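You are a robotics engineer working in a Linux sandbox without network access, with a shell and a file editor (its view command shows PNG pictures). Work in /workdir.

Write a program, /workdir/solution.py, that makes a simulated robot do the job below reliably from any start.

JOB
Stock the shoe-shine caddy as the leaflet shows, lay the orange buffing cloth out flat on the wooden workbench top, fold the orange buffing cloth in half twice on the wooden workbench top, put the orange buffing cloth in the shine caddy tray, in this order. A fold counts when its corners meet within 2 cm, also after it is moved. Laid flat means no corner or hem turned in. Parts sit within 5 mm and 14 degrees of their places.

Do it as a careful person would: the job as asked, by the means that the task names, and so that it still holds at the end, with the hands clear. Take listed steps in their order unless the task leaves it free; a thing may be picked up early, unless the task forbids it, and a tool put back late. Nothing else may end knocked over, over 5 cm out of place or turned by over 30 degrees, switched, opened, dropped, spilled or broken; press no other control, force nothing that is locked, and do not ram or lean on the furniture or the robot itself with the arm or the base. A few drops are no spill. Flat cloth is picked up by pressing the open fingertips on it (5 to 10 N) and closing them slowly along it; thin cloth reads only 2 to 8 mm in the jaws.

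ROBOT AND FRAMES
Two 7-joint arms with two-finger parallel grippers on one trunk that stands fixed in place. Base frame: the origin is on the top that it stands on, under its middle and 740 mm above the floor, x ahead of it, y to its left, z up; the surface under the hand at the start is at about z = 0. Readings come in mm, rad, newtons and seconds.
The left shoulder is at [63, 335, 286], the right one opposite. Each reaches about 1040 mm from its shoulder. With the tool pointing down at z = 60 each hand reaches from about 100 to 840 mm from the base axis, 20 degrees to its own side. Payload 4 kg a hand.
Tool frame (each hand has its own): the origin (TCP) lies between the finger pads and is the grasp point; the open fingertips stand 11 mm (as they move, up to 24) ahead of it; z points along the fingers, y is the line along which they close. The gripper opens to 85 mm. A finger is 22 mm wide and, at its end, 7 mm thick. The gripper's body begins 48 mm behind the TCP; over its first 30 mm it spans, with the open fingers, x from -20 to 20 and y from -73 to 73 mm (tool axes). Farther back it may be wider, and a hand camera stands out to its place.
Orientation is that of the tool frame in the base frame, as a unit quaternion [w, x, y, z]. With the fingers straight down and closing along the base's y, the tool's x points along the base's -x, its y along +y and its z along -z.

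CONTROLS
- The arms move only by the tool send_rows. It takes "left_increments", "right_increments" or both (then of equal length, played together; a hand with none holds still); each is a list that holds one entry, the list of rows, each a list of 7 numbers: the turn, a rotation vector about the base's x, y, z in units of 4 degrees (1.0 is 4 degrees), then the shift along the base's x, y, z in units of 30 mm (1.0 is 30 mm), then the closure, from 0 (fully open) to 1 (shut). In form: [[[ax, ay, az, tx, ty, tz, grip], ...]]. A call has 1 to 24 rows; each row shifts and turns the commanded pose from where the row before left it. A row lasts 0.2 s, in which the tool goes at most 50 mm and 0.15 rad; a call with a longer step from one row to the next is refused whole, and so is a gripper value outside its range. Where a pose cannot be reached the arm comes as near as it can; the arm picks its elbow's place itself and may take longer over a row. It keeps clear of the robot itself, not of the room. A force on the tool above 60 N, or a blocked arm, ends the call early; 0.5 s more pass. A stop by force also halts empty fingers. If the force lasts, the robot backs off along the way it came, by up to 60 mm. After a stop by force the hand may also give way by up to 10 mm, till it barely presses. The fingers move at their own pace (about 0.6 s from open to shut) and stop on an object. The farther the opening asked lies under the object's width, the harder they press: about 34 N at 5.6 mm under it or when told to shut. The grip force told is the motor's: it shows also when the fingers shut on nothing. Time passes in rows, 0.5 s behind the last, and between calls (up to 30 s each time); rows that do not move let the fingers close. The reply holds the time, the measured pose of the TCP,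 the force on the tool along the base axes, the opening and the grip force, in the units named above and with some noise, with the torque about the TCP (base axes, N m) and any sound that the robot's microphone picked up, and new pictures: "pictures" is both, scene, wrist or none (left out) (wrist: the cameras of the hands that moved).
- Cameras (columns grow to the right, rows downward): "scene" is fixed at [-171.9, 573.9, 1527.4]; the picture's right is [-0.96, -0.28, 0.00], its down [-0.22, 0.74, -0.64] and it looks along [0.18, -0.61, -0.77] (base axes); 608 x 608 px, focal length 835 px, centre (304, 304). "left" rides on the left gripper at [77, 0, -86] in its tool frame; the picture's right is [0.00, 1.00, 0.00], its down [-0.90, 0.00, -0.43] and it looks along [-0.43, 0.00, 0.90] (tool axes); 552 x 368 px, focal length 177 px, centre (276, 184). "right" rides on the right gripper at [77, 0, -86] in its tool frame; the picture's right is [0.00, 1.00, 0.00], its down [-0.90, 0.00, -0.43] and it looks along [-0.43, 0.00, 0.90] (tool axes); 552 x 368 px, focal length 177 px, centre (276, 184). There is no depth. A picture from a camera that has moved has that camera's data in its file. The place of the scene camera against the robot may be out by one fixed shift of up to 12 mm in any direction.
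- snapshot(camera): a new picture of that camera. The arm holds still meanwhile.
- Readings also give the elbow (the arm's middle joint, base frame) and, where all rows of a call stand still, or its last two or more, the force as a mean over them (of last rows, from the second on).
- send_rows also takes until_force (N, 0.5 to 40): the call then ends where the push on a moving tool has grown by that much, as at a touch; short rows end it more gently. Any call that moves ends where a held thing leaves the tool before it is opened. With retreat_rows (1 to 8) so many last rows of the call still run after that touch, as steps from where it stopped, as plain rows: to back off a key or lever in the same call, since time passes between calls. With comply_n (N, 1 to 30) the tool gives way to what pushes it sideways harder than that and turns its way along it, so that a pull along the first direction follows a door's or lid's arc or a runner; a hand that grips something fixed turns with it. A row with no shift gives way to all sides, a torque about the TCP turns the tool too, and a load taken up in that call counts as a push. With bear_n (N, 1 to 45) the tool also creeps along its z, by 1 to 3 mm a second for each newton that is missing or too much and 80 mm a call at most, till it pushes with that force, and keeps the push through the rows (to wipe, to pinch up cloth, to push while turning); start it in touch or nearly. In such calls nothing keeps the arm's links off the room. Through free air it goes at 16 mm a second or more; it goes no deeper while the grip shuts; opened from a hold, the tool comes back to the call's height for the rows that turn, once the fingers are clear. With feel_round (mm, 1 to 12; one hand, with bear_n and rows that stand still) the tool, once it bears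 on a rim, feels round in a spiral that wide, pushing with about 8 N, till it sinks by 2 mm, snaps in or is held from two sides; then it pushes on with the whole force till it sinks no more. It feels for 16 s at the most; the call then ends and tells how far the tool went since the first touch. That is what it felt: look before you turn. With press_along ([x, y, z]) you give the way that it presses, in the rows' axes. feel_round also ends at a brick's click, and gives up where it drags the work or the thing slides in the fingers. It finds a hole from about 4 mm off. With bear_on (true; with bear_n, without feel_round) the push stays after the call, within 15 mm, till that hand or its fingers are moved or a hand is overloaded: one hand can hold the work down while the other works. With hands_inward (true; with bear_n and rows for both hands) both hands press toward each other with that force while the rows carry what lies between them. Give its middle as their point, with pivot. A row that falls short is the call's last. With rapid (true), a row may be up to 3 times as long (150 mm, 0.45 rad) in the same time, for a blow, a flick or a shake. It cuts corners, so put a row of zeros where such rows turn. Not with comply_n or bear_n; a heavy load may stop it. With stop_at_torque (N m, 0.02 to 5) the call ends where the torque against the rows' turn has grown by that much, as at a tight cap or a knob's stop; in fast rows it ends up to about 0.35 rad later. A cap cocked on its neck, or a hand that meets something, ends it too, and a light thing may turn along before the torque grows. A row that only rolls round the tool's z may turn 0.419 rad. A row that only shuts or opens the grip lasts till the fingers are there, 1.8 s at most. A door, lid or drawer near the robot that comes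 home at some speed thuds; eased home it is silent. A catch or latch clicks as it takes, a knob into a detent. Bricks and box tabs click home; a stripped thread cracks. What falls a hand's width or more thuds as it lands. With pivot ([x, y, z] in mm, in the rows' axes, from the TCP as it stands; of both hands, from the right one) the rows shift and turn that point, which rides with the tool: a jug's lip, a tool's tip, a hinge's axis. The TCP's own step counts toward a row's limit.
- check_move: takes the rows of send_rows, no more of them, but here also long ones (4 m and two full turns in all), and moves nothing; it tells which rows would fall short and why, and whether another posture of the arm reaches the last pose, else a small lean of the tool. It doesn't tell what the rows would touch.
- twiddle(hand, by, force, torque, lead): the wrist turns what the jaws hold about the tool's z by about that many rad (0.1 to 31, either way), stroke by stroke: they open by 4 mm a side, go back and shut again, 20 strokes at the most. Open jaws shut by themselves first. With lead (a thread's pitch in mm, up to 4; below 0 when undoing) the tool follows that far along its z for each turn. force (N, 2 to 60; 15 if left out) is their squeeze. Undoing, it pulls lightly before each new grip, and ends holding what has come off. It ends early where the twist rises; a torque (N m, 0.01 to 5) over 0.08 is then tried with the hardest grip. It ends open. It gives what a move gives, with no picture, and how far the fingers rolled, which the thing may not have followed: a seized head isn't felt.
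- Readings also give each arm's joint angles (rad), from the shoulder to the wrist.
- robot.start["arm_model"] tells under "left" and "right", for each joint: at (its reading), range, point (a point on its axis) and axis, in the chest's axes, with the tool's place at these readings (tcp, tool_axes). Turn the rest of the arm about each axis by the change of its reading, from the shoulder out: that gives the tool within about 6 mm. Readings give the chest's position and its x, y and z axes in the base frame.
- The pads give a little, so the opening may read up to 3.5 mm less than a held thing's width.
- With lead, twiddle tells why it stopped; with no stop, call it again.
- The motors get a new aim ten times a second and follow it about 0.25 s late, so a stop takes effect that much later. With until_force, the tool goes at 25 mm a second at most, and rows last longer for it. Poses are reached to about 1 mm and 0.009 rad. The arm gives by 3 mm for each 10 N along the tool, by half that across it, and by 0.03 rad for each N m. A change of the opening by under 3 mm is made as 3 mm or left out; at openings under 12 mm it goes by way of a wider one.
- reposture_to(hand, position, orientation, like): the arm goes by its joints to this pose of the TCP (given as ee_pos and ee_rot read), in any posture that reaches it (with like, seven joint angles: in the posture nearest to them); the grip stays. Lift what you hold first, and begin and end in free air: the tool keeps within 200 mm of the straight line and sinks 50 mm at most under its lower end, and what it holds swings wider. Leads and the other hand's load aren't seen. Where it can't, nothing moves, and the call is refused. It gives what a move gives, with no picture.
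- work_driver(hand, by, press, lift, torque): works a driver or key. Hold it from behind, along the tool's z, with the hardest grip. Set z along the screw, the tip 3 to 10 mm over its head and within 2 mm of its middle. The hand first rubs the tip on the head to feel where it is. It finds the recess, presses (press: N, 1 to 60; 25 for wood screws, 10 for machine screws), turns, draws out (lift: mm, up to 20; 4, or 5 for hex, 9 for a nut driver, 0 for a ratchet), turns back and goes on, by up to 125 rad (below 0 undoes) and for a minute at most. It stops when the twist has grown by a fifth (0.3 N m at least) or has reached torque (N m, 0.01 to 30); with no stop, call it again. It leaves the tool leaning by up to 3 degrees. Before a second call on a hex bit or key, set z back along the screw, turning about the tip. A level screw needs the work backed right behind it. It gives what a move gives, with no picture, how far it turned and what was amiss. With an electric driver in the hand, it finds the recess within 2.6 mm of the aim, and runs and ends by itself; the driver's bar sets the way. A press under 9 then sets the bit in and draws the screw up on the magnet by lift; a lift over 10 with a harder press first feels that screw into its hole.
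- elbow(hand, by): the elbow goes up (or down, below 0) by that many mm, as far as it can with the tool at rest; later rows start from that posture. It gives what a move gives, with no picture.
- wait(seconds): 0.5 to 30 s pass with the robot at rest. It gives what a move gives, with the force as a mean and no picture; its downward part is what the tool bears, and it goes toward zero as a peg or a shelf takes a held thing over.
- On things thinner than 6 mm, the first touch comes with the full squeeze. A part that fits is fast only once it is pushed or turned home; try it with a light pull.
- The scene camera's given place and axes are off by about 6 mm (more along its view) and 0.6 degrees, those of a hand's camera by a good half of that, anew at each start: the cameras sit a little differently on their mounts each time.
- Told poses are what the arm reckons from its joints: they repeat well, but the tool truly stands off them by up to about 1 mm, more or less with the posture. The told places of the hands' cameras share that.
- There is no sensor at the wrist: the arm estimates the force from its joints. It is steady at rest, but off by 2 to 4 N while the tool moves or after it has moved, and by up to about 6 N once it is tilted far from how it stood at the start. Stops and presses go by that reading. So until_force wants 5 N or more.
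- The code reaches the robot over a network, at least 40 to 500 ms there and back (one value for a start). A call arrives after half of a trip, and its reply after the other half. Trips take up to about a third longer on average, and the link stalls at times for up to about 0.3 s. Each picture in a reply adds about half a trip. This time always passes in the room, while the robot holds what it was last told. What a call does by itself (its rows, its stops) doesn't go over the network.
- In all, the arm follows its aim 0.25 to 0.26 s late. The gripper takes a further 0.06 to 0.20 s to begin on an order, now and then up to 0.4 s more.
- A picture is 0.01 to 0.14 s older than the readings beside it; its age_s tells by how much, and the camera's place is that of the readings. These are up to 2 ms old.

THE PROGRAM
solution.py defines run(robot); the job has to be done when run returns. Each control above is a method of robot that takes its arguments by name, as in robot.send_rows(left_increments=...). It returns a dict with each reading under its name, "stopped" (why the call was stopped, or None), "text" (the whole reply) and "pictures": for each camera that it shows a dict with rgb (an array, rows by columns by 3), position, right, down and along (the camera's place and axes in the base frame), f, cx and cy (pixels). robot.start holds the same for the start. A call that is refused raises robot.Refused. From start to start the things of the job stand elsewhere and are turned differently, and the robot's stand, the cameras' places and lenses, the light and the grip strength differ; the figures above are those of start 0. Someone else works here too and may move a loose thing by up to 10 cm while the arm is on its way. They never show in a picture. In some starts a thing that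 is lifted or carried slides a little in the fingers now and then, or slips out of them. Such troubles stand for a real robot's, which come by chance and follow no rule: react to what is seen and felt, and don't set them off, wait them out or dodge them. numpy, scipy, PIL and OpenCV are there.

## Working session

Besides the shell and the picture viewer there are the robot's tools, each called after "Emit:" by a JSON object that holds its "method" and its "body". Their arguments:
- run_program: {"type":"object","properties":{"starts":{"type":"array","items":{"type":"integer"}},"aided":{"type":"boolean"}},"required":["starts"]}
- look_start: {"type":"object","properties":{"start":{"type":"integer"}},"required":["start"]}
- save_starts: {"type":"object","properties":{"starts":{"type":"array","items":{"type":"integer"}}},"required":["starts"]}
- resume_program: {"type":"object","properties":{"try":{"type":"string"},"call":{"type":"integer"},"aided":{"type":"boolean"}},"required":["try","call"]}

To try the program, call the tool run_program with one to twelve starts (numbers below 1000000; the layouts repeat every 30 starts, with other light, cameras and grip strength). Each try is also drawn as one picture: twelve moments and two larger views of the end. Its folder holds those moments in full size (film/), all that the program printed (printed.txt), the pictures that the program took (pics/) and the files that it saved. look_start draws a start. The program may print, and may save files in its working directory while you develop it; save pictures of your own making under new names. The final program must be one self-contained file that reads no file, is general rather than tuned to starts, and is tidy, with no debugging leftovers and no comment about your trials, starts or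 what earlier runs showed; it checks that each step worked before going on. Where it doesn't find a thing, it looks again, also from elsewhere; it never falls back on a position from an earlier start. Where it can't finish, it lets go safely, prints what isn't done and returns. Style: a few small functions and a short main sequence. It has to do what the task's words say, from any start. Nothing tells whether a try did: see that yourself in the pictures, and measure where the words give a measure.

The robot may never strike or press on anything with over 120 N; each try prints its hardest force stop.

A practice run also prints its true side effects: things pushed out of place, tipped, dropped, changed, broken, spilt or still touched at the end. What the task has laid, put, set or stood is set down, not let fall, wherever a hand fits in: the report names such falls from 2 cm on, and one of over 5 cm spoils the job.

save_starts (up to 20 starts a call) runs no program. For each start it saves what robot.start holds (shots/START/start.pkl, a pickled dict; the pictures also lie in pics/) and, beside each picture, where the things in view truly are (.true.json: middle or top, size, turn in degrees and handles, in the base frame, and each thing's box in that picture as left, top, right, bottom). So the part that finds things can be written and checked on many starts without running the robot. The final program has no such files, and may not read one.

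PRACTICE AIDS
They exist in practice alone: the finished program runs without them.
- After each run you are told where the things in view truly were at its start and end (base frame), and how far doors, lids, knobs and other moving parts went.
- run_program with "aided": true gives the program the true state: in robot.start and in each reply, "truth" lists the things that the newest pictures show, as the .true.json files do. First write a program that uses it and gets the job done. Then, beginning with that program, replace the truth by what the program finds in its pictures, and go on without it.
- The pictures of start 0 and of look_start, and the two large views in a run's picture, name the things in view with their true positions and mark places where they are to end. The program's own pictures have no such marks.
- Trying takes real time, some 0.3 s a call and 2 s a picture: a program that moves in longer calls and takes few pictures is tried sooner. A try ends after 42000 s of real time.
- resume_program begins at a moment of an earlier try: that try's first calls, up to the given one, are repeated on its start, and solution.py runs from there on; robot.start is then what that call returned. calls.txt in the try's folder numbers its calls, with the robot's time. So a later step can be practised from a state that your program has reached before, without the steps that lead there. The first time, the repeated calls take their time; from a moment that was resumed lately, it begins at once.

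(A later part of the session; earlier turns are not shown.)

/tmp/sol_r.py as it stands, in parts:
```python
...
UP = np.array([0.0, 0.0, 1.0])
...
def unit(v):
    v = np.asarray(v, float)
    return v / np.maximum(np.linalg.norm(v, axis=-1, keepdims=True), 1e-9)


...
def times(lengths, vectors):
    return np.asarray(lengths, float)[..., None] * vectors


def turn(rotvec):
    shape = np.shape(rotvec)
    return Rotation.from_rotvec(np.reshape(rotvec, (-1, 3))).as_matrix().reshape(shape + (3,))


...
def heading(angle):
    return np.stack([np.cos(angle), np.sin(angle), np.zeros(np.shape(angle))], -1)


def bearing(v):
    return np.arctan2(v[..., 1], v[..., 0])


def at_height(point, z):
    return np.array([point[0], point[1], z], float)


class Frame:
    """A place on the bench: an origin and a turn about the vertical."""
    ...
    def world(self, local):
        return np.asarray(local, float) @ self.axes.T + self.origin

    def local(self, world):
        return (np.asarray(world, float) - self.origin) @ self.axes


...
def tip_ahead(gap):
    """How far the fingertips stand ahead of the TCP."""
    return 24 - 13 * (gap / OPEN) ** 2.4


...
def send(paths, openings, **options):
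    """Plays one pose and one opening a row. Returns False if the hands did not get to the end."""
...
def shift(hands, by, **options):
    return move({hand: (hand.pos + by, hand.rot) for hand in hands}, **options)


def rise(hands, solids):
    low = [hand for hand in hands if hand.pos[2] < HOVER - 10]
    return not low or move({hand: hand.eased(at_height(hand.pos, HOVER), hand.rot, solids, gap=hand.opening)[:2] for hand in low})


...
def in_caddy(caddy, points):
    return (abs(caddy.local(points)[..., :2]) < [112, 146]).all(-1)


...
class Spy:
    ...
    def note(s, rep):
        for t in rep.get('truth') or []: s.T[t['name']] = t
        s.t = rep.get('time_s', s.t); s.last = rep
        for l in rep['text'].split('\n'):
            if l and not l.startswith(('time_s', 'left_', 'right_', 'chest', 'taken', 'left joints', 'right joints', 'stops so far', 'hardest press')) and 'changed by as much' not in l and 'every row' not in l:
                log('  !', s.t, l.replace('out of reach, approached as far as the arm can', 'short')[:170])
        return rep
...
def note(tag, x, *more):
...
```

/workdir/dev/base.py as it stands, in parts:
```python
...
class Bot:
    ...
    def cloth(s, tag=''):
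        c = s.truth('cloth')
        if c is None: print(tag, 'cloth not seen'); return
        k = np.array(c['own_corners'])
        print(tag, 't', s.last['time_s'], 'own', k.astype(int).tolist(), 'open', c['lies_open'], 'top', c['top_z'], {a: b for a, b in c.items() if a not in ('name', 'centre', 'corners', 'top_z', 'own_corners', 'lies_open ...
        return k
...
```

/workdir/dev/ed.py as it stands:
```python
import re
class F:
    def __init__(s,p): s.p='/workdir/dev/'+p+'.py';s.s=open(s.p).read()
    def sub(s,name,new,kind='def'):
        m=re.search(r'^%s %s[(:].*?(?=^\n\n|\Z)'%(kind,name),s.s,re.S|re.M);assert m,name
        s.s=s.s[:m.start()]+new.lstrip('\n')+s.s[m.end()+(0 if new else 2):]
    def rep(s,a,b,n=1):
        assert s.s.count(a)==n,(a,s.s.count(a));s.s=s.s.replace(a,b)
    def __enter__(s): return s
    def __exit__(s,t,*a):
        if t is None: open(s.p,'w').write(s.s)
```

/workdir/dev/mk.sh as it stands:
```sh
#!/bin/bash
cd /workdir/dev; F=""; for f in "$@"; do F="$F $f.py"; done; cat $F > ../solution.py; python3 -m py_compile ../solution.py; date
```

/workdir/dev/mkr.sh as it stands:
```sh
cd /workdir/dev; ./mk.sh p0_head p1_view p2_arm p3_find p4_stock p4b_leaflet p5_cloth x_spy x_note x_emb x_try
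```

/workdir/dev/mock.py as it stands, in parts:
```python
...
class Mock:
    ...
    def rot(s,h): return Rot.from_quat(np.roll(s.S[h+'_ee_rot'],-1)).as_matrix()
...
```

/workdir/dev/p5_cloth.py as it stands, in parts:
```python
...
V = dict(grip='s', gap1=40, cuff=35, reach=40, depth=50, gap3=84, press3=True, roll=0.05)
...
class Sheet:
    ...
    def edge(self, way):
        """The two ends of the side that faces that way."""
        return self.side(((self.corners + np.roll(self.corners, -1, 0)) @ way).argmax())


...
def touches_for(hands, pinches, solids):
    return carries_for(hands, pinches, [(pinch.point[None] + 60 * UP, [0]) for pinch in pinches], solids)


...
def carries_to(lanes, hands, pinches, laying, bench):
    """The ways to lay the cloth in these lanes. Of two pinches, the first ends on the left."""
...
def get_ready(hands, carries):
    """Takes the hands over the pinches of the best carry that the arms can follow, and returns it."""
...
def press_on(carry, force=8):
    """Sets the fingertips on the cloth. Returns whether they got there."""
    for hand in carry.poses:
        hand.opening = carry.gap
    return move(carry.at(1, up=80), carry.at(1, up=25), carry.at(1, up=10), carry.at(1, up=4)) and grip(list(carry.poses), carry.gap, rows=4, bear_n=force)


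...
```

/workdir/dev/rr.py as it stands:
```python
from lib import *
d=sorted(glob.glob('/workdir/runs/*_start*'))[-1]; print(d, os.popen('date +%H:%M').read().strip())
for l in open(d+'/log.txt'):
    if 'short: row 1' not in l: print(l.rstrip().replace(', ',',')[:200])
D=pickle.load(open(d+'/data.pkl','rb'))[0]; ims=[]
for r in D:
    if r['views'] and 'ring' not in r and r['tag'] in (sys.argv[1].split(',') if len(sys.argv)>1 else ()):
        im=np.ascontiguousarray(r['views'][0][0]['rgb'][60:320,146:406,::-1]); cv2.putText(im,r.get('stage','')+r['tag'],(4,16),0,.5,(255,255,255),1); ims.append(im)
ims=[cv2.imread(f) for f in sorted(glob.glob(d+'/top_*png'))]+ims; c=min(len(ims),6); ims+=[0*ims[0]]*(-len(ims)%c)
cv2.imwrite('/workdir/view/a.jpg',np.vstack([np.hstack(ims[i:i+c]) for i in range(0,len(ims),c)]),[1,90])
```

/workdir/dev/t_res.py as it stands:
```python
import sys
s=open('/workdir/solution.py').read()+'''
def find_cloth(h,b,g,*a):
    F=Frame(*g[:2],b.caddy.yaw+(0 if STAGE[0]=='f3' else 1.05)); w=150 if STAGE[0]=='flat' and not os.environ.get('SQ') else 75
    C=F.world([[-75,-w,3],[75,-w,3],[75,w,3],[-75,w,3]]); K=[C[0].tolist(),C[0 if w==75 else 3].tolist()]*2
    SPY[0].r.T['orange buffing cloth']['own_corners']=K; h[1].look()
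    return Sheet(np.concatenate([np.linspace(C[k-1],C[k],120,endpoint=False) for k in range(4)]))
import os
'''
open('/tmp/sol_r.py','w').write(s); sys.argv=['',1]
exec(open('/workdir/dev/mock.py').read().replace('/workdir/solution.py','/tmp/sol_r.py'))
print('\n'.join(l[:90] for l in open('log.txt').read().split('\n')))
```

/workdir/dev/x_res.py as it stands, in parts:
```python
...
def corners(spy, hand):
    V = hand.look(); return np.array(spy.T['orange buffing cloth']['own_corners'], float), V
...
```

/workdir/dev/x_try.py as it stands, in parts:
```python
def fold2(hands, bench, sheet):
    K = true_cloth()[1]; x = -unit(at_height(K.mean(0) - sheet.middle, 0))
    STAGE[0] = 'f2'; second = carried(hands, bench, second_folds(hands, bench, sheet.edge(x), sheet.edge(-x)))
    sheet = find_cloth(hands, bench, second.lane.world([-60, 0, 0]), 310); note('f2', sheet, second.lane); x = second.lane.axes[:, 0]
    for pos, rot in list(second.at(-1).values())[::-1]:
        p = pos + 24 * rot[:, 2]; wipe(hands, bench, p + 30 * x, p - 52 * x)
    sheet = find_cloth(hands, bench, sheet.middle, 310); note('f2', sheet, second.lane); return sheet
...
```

```bash
cd /workdir && python3 dev/rr.py laid; python3 dev/a42.py 048 f2 carry,laid;  python3 dev/a42.py 048 f3 carry,laid
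```

```text
/workdir/runs/048_start9 10:57
  carry t766 lr lane [-308,299] 150 m 84 gaps [6.5,7.6]
1 f2 t788 share 0.25 sides [165,151,161,137] blunt [3,16,6,4] rag 15 | open 0.27 top 34 [[-133,69,4],[-133,77,6],[-74,70,15],[-134,60,1]] spread 63
  wipe r 3 [1,124,1] [0,123,1] gap 82.8
  wipe r 2 [5,8,18] [4,11,12] gap 82.1
2 f2 t828 share 0.26 sides [168,153,161,142] blunt [3,13,5,4] rag 10 | open 0.27 top 21 [[-131,69,2],[-135,77,3],[-129,74,12],[-132,60,1]] spread 17
  carry t845 r lane [57,-21] -45 m 41 gaps [6.5]
3 f3 t867 share 0.22 sides [126,135,153,159] blunt [8,4,20,9] rag 15 | open 0.25 top 57 [[12,17,39],[25,10,40],[19,-9,54],[-5,20,19]] spread 52
== 9 845 gaps [6.5] [6.5] sides [168, 153, 161, 142] None
  pre  16,6,1 17,-3,2 23,-9,3 16,-8,12 | tips 0,0,14 | id [3 0 1 2]
  carr -3,3,16 10,-4,21 19,-11,29 12,-9,51
  laid -3,0,33 10,1,39 22,2,46 17,2,68
  f3   -5,21,19 12,18,39 26,10,40 19,-9,54Traceback (most recent call last):
  File "/workdir/dev/a42.py", line 12, in <module>
    prev=[x for x in D[:i] if 'ring' in x][-1]
         ~~~~~~~~~~~~~~~~~~~~~~~~~~~~~~~~~^^^^
IndexError: list index out of range
```

View /workdir/view/a.jpg

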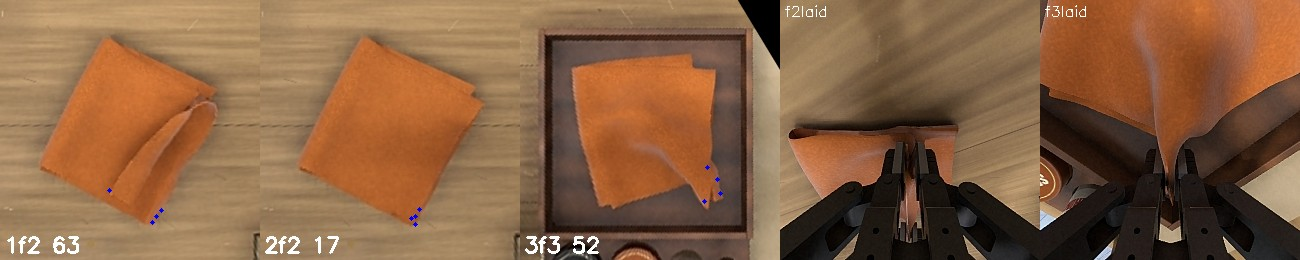

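```bash
cd /workdir/dev; python3 - <<'EOF'
from ed import F
with F('p5_cloth') as f:
    f.sub('Pinch', '''
class Pinch:
    """A place to pinch: the point where the ridge comes to stand, its bearing and the opening to start from.

    Slant is the angle between the ridge and the cloth's trail when it is laid; leeway lists other turns that will do.
    With a sweep, one finger stays put and the other comes to it in that direction.
    """

    def __init__(self, point, ridge, gap, slant=np.pi / 2, leeway=(), sweep=0 * UP, level=0):
        self.point, self.ridge, self.gap = at_height(point, level + 1), ridge, gap
        self.slant, self.turns, self.sweep = slant, np.r_[0, leeway], sweep

    def moved(self, old, new):
        """The same pinch once the cloth has gone from one frame to another."""
        return Pinch(new.world(old.local(self.point)), self.ridge + new.yaw - old.yaw, self.gap, self.slant, self.turns[1:])
''', 'class')
    f.rep("        self.lane, self.toward, self.taut, self.pressed = None, 0 * UP, False, False", "        self.still = {hand: np.sign(rot[1, :, 1] @ pinch.sweep) for hand, pinch, _, rot in holds}\n        self.lane, self.taut, self.pressed = None, False, False")
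    f.rep("pos = pinch.point - tip_ahead(pinch.gap)", "pos = pinch.point - pinch.gap / 2 * pinch.sweep - tip_ahead(pinch.gap)")
    f.rep("yaws = pinch.inward + turns", "yaws = pinch.ridge + turns")
    f.rep("side * pinch.slant - pinch.inward - swung", "side * pinch.slant - pinch.ridge - swung")
    f.sub('stroke', '''
def stroke(carry, opening, force):
    """Opens or shuts fingers that press on the cloth."""
    paths, gaps = {}, {}
    for hand, still in carry.still.items():
        gaps[hand] = np.linspace(hand.opening, opening, int(abs(opening - hand.opening) / 6) + 2)[1:]
        aside = times(still * (hand.opening - gaps[hand]) / 2, hand.rot[:, 1])
        ahead = times(np.maximum(tip_ahead(hand.opening) - tip_ahead(gaps[hand]), 0), hand.rot[:, 2])
        paths[hand] = [(pos, hand.rot) for pos in hand.pos + aside + ahead]
    return send(paths, gaps, bear_n=force)
''')
    f.rep("stroke(list(carry.poses), 0, 8, carry.toward)", "stroke(carry, 0, 8)")
    f.rep("stroke(hands, min(carry.gap + 8, 84), 6)", "stroke(carry, min(carry.gap + 8, 84), 6)")
    f.sub('corner_pinches', '''
def corner_pinches(sheet, pair, flip):
    """Pinches on two tips of the outline, first the one that is to end on the left."""
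    a, b = (Pinch(sheet.ring[k] + 28 * heading(inward), inward, 48, np.pi / 4 + flip * np.pi / 2, (-0.5, 0.5)) for k, inward, _ in pair)
    return (b, a) if (np.cross(a.point - b.point, heading(a.ridge) + heading(b.ridge))[2] > 0) == flip else (a, b)
''')
    f.rep("'F' if flip else V['kind']", "'F' if flip else 's'")
    f.rep("""        pinch = Pinch(ring[tip[0]], tip[1], 29, 48, 0, (-0.8, 0.8))
        pinch.point[2] += 18 * in_caddy(bench.caddy, pinch.point)
""", """        point = ring[tip[0]] + 29 * heading(tip[1])
        pinch = Pinch(point, tip[1], 48, 0, (-0.8, 0.8), level=18 * in_caddy(bench.caddy, point))
""")
    f.sub('wipe', '''
def wipe(hands, bench, start, end):
    """Pins the cloth with one fingertip and wipes it out flat with the other, which is held a little higher."""
    gap, out = np.linalg.norm(end - start), unit(end - start)
    pinch = Pinch(start, bearing(out) + np.pi / 2, gap, sweep=-out, level=20 * in_caddy(bench.caddy, start))
    carry = get_ready(hands, touches_for(hands, [pinch], bench.solids))
    if carry:
        (hand, (pos, rot)), = carry.poses.items()
        carry.gap, pos[1] = 0, pos[1] - out * gap / 2 + (tip_ahead(gap) - tip_ahead(0)) * rot[1, :, 2]
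        rot[1] = turn(V['roll'] * np.cross(out, UP)) @ rot[1]
        note('wipe', end, -out, hand, 0)
        if press_on(carry, 6):
            stroke(carry, gap, 6)
        shift([hand], UP * 30, step=10)
        note('wipe', end, -out, hand, 2)
    rise(hands, bench.solids)
''')
    f.rep("Pinch(corner + inset * np.cross(UP, along), bearing(way), 24, 0,", "Pinch(corner + inset * np.cross(UP, along) + 24 * way, bearing(way), 0,")
    f.rep("heading(spot.inward)", "heading(spot.ridge)")
    f.rep("""        left, right = sheet.side(k).mean(0), sheet.side(k - 2).mean(0)
        pinches = [Pinch(left, bearing(right - left), 14, V['gap1']), Pinch(right, bearing(left - right), 14, V['gap1'])]
""", """        ends = sheet.side(k).mean(0), sheet.side(k - 2).mean(0)
        pinches = [Pinch(end + 14 * unit(other - end), bearing(other - end), V['gap1']) for end, other in permutations(ends)]
""")
    f.rep("""        pinches = [Pinch(end + (cuff - 10) / 2 * way, bearing(other - end), 15, cuff + 10) for end, other in ((a, b), (b, a))]
        starts = [pinch.point + (pinch.gap / 2 - 2) * way for pinch in pinches]
""", """        pinches = [Pinch(end + cuff * way + inset * unit(other - end), bearing(other - end), cuff + 10, sweep=way) for end, other, inset in ((a, b, 15), (b, a, V['inset']))]
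""")
    f.rep("[(start + times(share, goal - start) + times(z, UP), 0 * z) for start, goal in zip(starts, goals)]", "[(pinch.point + times(share, goal - pinch.point) + times(z, UP), 0 * z) for pinch, goal in zip(pinches, goals)]")
    f.rep("carry.lane, carry.toward = Frame(*((crease + hems).mean(0) / 2 + 15 * way)[:2], bearing(-way)), way", "carry.lane = Frame(*((crease + hems).mean(0) / 2 + 15 * way)[:2], bearing(-way))")
    f.sub('stowings', '''
def stowings(hands, bench, sheet, to_corners, to_crease):
    """The ways to raise a ridge through the folded cloth, beside its last crease, and lay it in the tray."""
    tray = bench.caddy.world([0, 36, 0])
    if V['tray'] == 'corner':
        corner = sheet.corners[(sheet.corners @ to_corners).argmax()]
        pinch = Pinch(corner + V['depth'] * unit(sheet.middle - corner), bearing(sheet.middle - corner), V['gap3'], 0, level=18 * in_caddy(bench.caddy, corner))
        ahead, turns, path = 105 - V['depth'], (45, -45, -135), np.array([[-250, 0, 198], [-185, 0, 165], [-84, 0, 75], [-15, 0, 48], [0, 0, 32]])
    else:
        a, b = sheet.edge(to_crease)
        inward, side = np.cross(UP, unit(b - a)), V['side3'] * np.sign((b - a) @ to_corners)
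        pinch = Pinch((a + b) / 2 + side * unit(b - a) + (V['edge3'] + V['gap3']) * inward, bearing(b - a), V['gap3'], -np.pi / 2, sweep=inward, level=3 + 18 * in_caddy(bench.caddy, a))
        ahead, turns = 78 - V['edge3'] - V['gap3'], (0, 90, 180, -90)
        path = np.array([[-140, side, 135], [-100, side, 100], [-60, side, 62], [-15, side, 45], [0, side, 32]])
    lanes = [(0, Frame(*(tray + ahead * heading(yaw))[:2], yaw)) for yaw in bench.caddy.yaw + np.radians(turns)]
    found = carries_to(lanes, hands, [pinch], path, bench)
    for carry in found:
        carry.pressed = V['press3']
    return found
''')
    f.rep("V = dict(grip='s', gap1=40, cuff=35, reach=40, depth=50, gap3=84, press3=True, roll=0.05)", "V = dict(gap1=40, cuff=50, reach=50, inset=15, tray='ridge', depth=50, gap3=84, edge3=14, side3=12, press3=True, roll=0.05)")
    f.rep("(0, 90, 180, -90)\n        path", "(0, 180, -90)\n        path")
with F('x_try') as f:
    f.rep("stowings(hands, bench, sheet, way))", "stowings(hands, bench, sheet, way, CTX['x'])); CTX['x'] = third.lane.axes[:, 0]")
    f.rep("x = second.lane.axes[:, 0]", "x = CTX['x'] = second.lane.axes[:, 0]")
    f.rep("    V.update(cuff=50, reach=50, depth=25, gap3=78, press3=False)\n", "    V.update(inset=28)\n")
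    f.rep("    sheet = fold2(", "    note('f1', sheet, bench.caddy)\n    sheet = fold2(")
EOF
./mkr.sh; python3 t_res.py
```

```text
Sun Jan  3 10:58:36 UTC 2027
calls 43 cpu 1
1 f1 t0 share 0.49 sides [150, 300, 150, 300] blunt [0, 0, 0, 0] rag 0 | open 0.23 top 70 
  carry t6 lr lane [-341, 298] -30 m 51 gaps [3.0, 3.0]
2 f2 t13 share 0.24 sides [150, 150, 150, 150] blunt [0, 0, 0, 0] rag 0 | open 0.23 top 70
  wipe r 0 [152, -122, 3] [152, -122, 3] gap 82.00000000000003
  wipe l 0 [152, -15, 3] [152, -15, 3] gap 82.0
3 f2 t27 share 0.24 sides [150, 150, 150, 150] blunt [0, 0, 0, 0] rag 0 | open 0.23 top 70
  carry t33 r lane [0, 56] -90 m 30 gaps [3.0]
4 f3 t43 share 0.24 sides [150, 150, 150, 150] blunt [0, 0, 0, 0] rag 0 | open 0.23 top 70
```

```bash
cd /workdir && wc -l dev/p*.py dev/x_*.py && cat dev/mk*.sh
```

```text
    18 dev/p0_head.py
   177 dev/p1_view.py
   248 dev/p2_arm.py
   330 dev/p3_find.py
   196 dev/p4_stock.py
    59 dev/p4b_leaflet.py
   521 dev/p5_cloth.py
    40 dev/x_cloth.py
    16 dev/x_emb.py
    56 dev/x_flat.py
   156 dev/x_fold.py
    14 dev/x_leaf.py
    40 dev/x_note.py
    21 dev/x_pin.py
    10 dev/x_res.py
    39 dev/x_run.py
     2 dev/x_s0.py
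    44 dev/x_spy.py
    12 dev/x_stock.py
    65 dev/x_truth.py
    18 dev/x_try.py
  2082 total
#!/bin/bash
cd /workdir/dev; F=""; for f in "$@"; do F="$F $f.py"; done; cat $F > ../solution.py; python3 -m py_compile ../solution.py; date
cd /workdir/dev; ./mk.sh p0_head p1_view p2_arm p3_find p4_stock p4b_leaflet p5_cloth x_spy x_note x_cloth
cd /workdir/dev; ./mk.sh p0_head p1_view p2_arm p3_find p4_stock p4b_leaflet p5_cloth x_spy x_note x_emb x_try
#!/bin/bash
cd /workdir/dev; ./mk.sh p0_head p1_view p2_arm p3_find p4_stock x_spy x_stock
```

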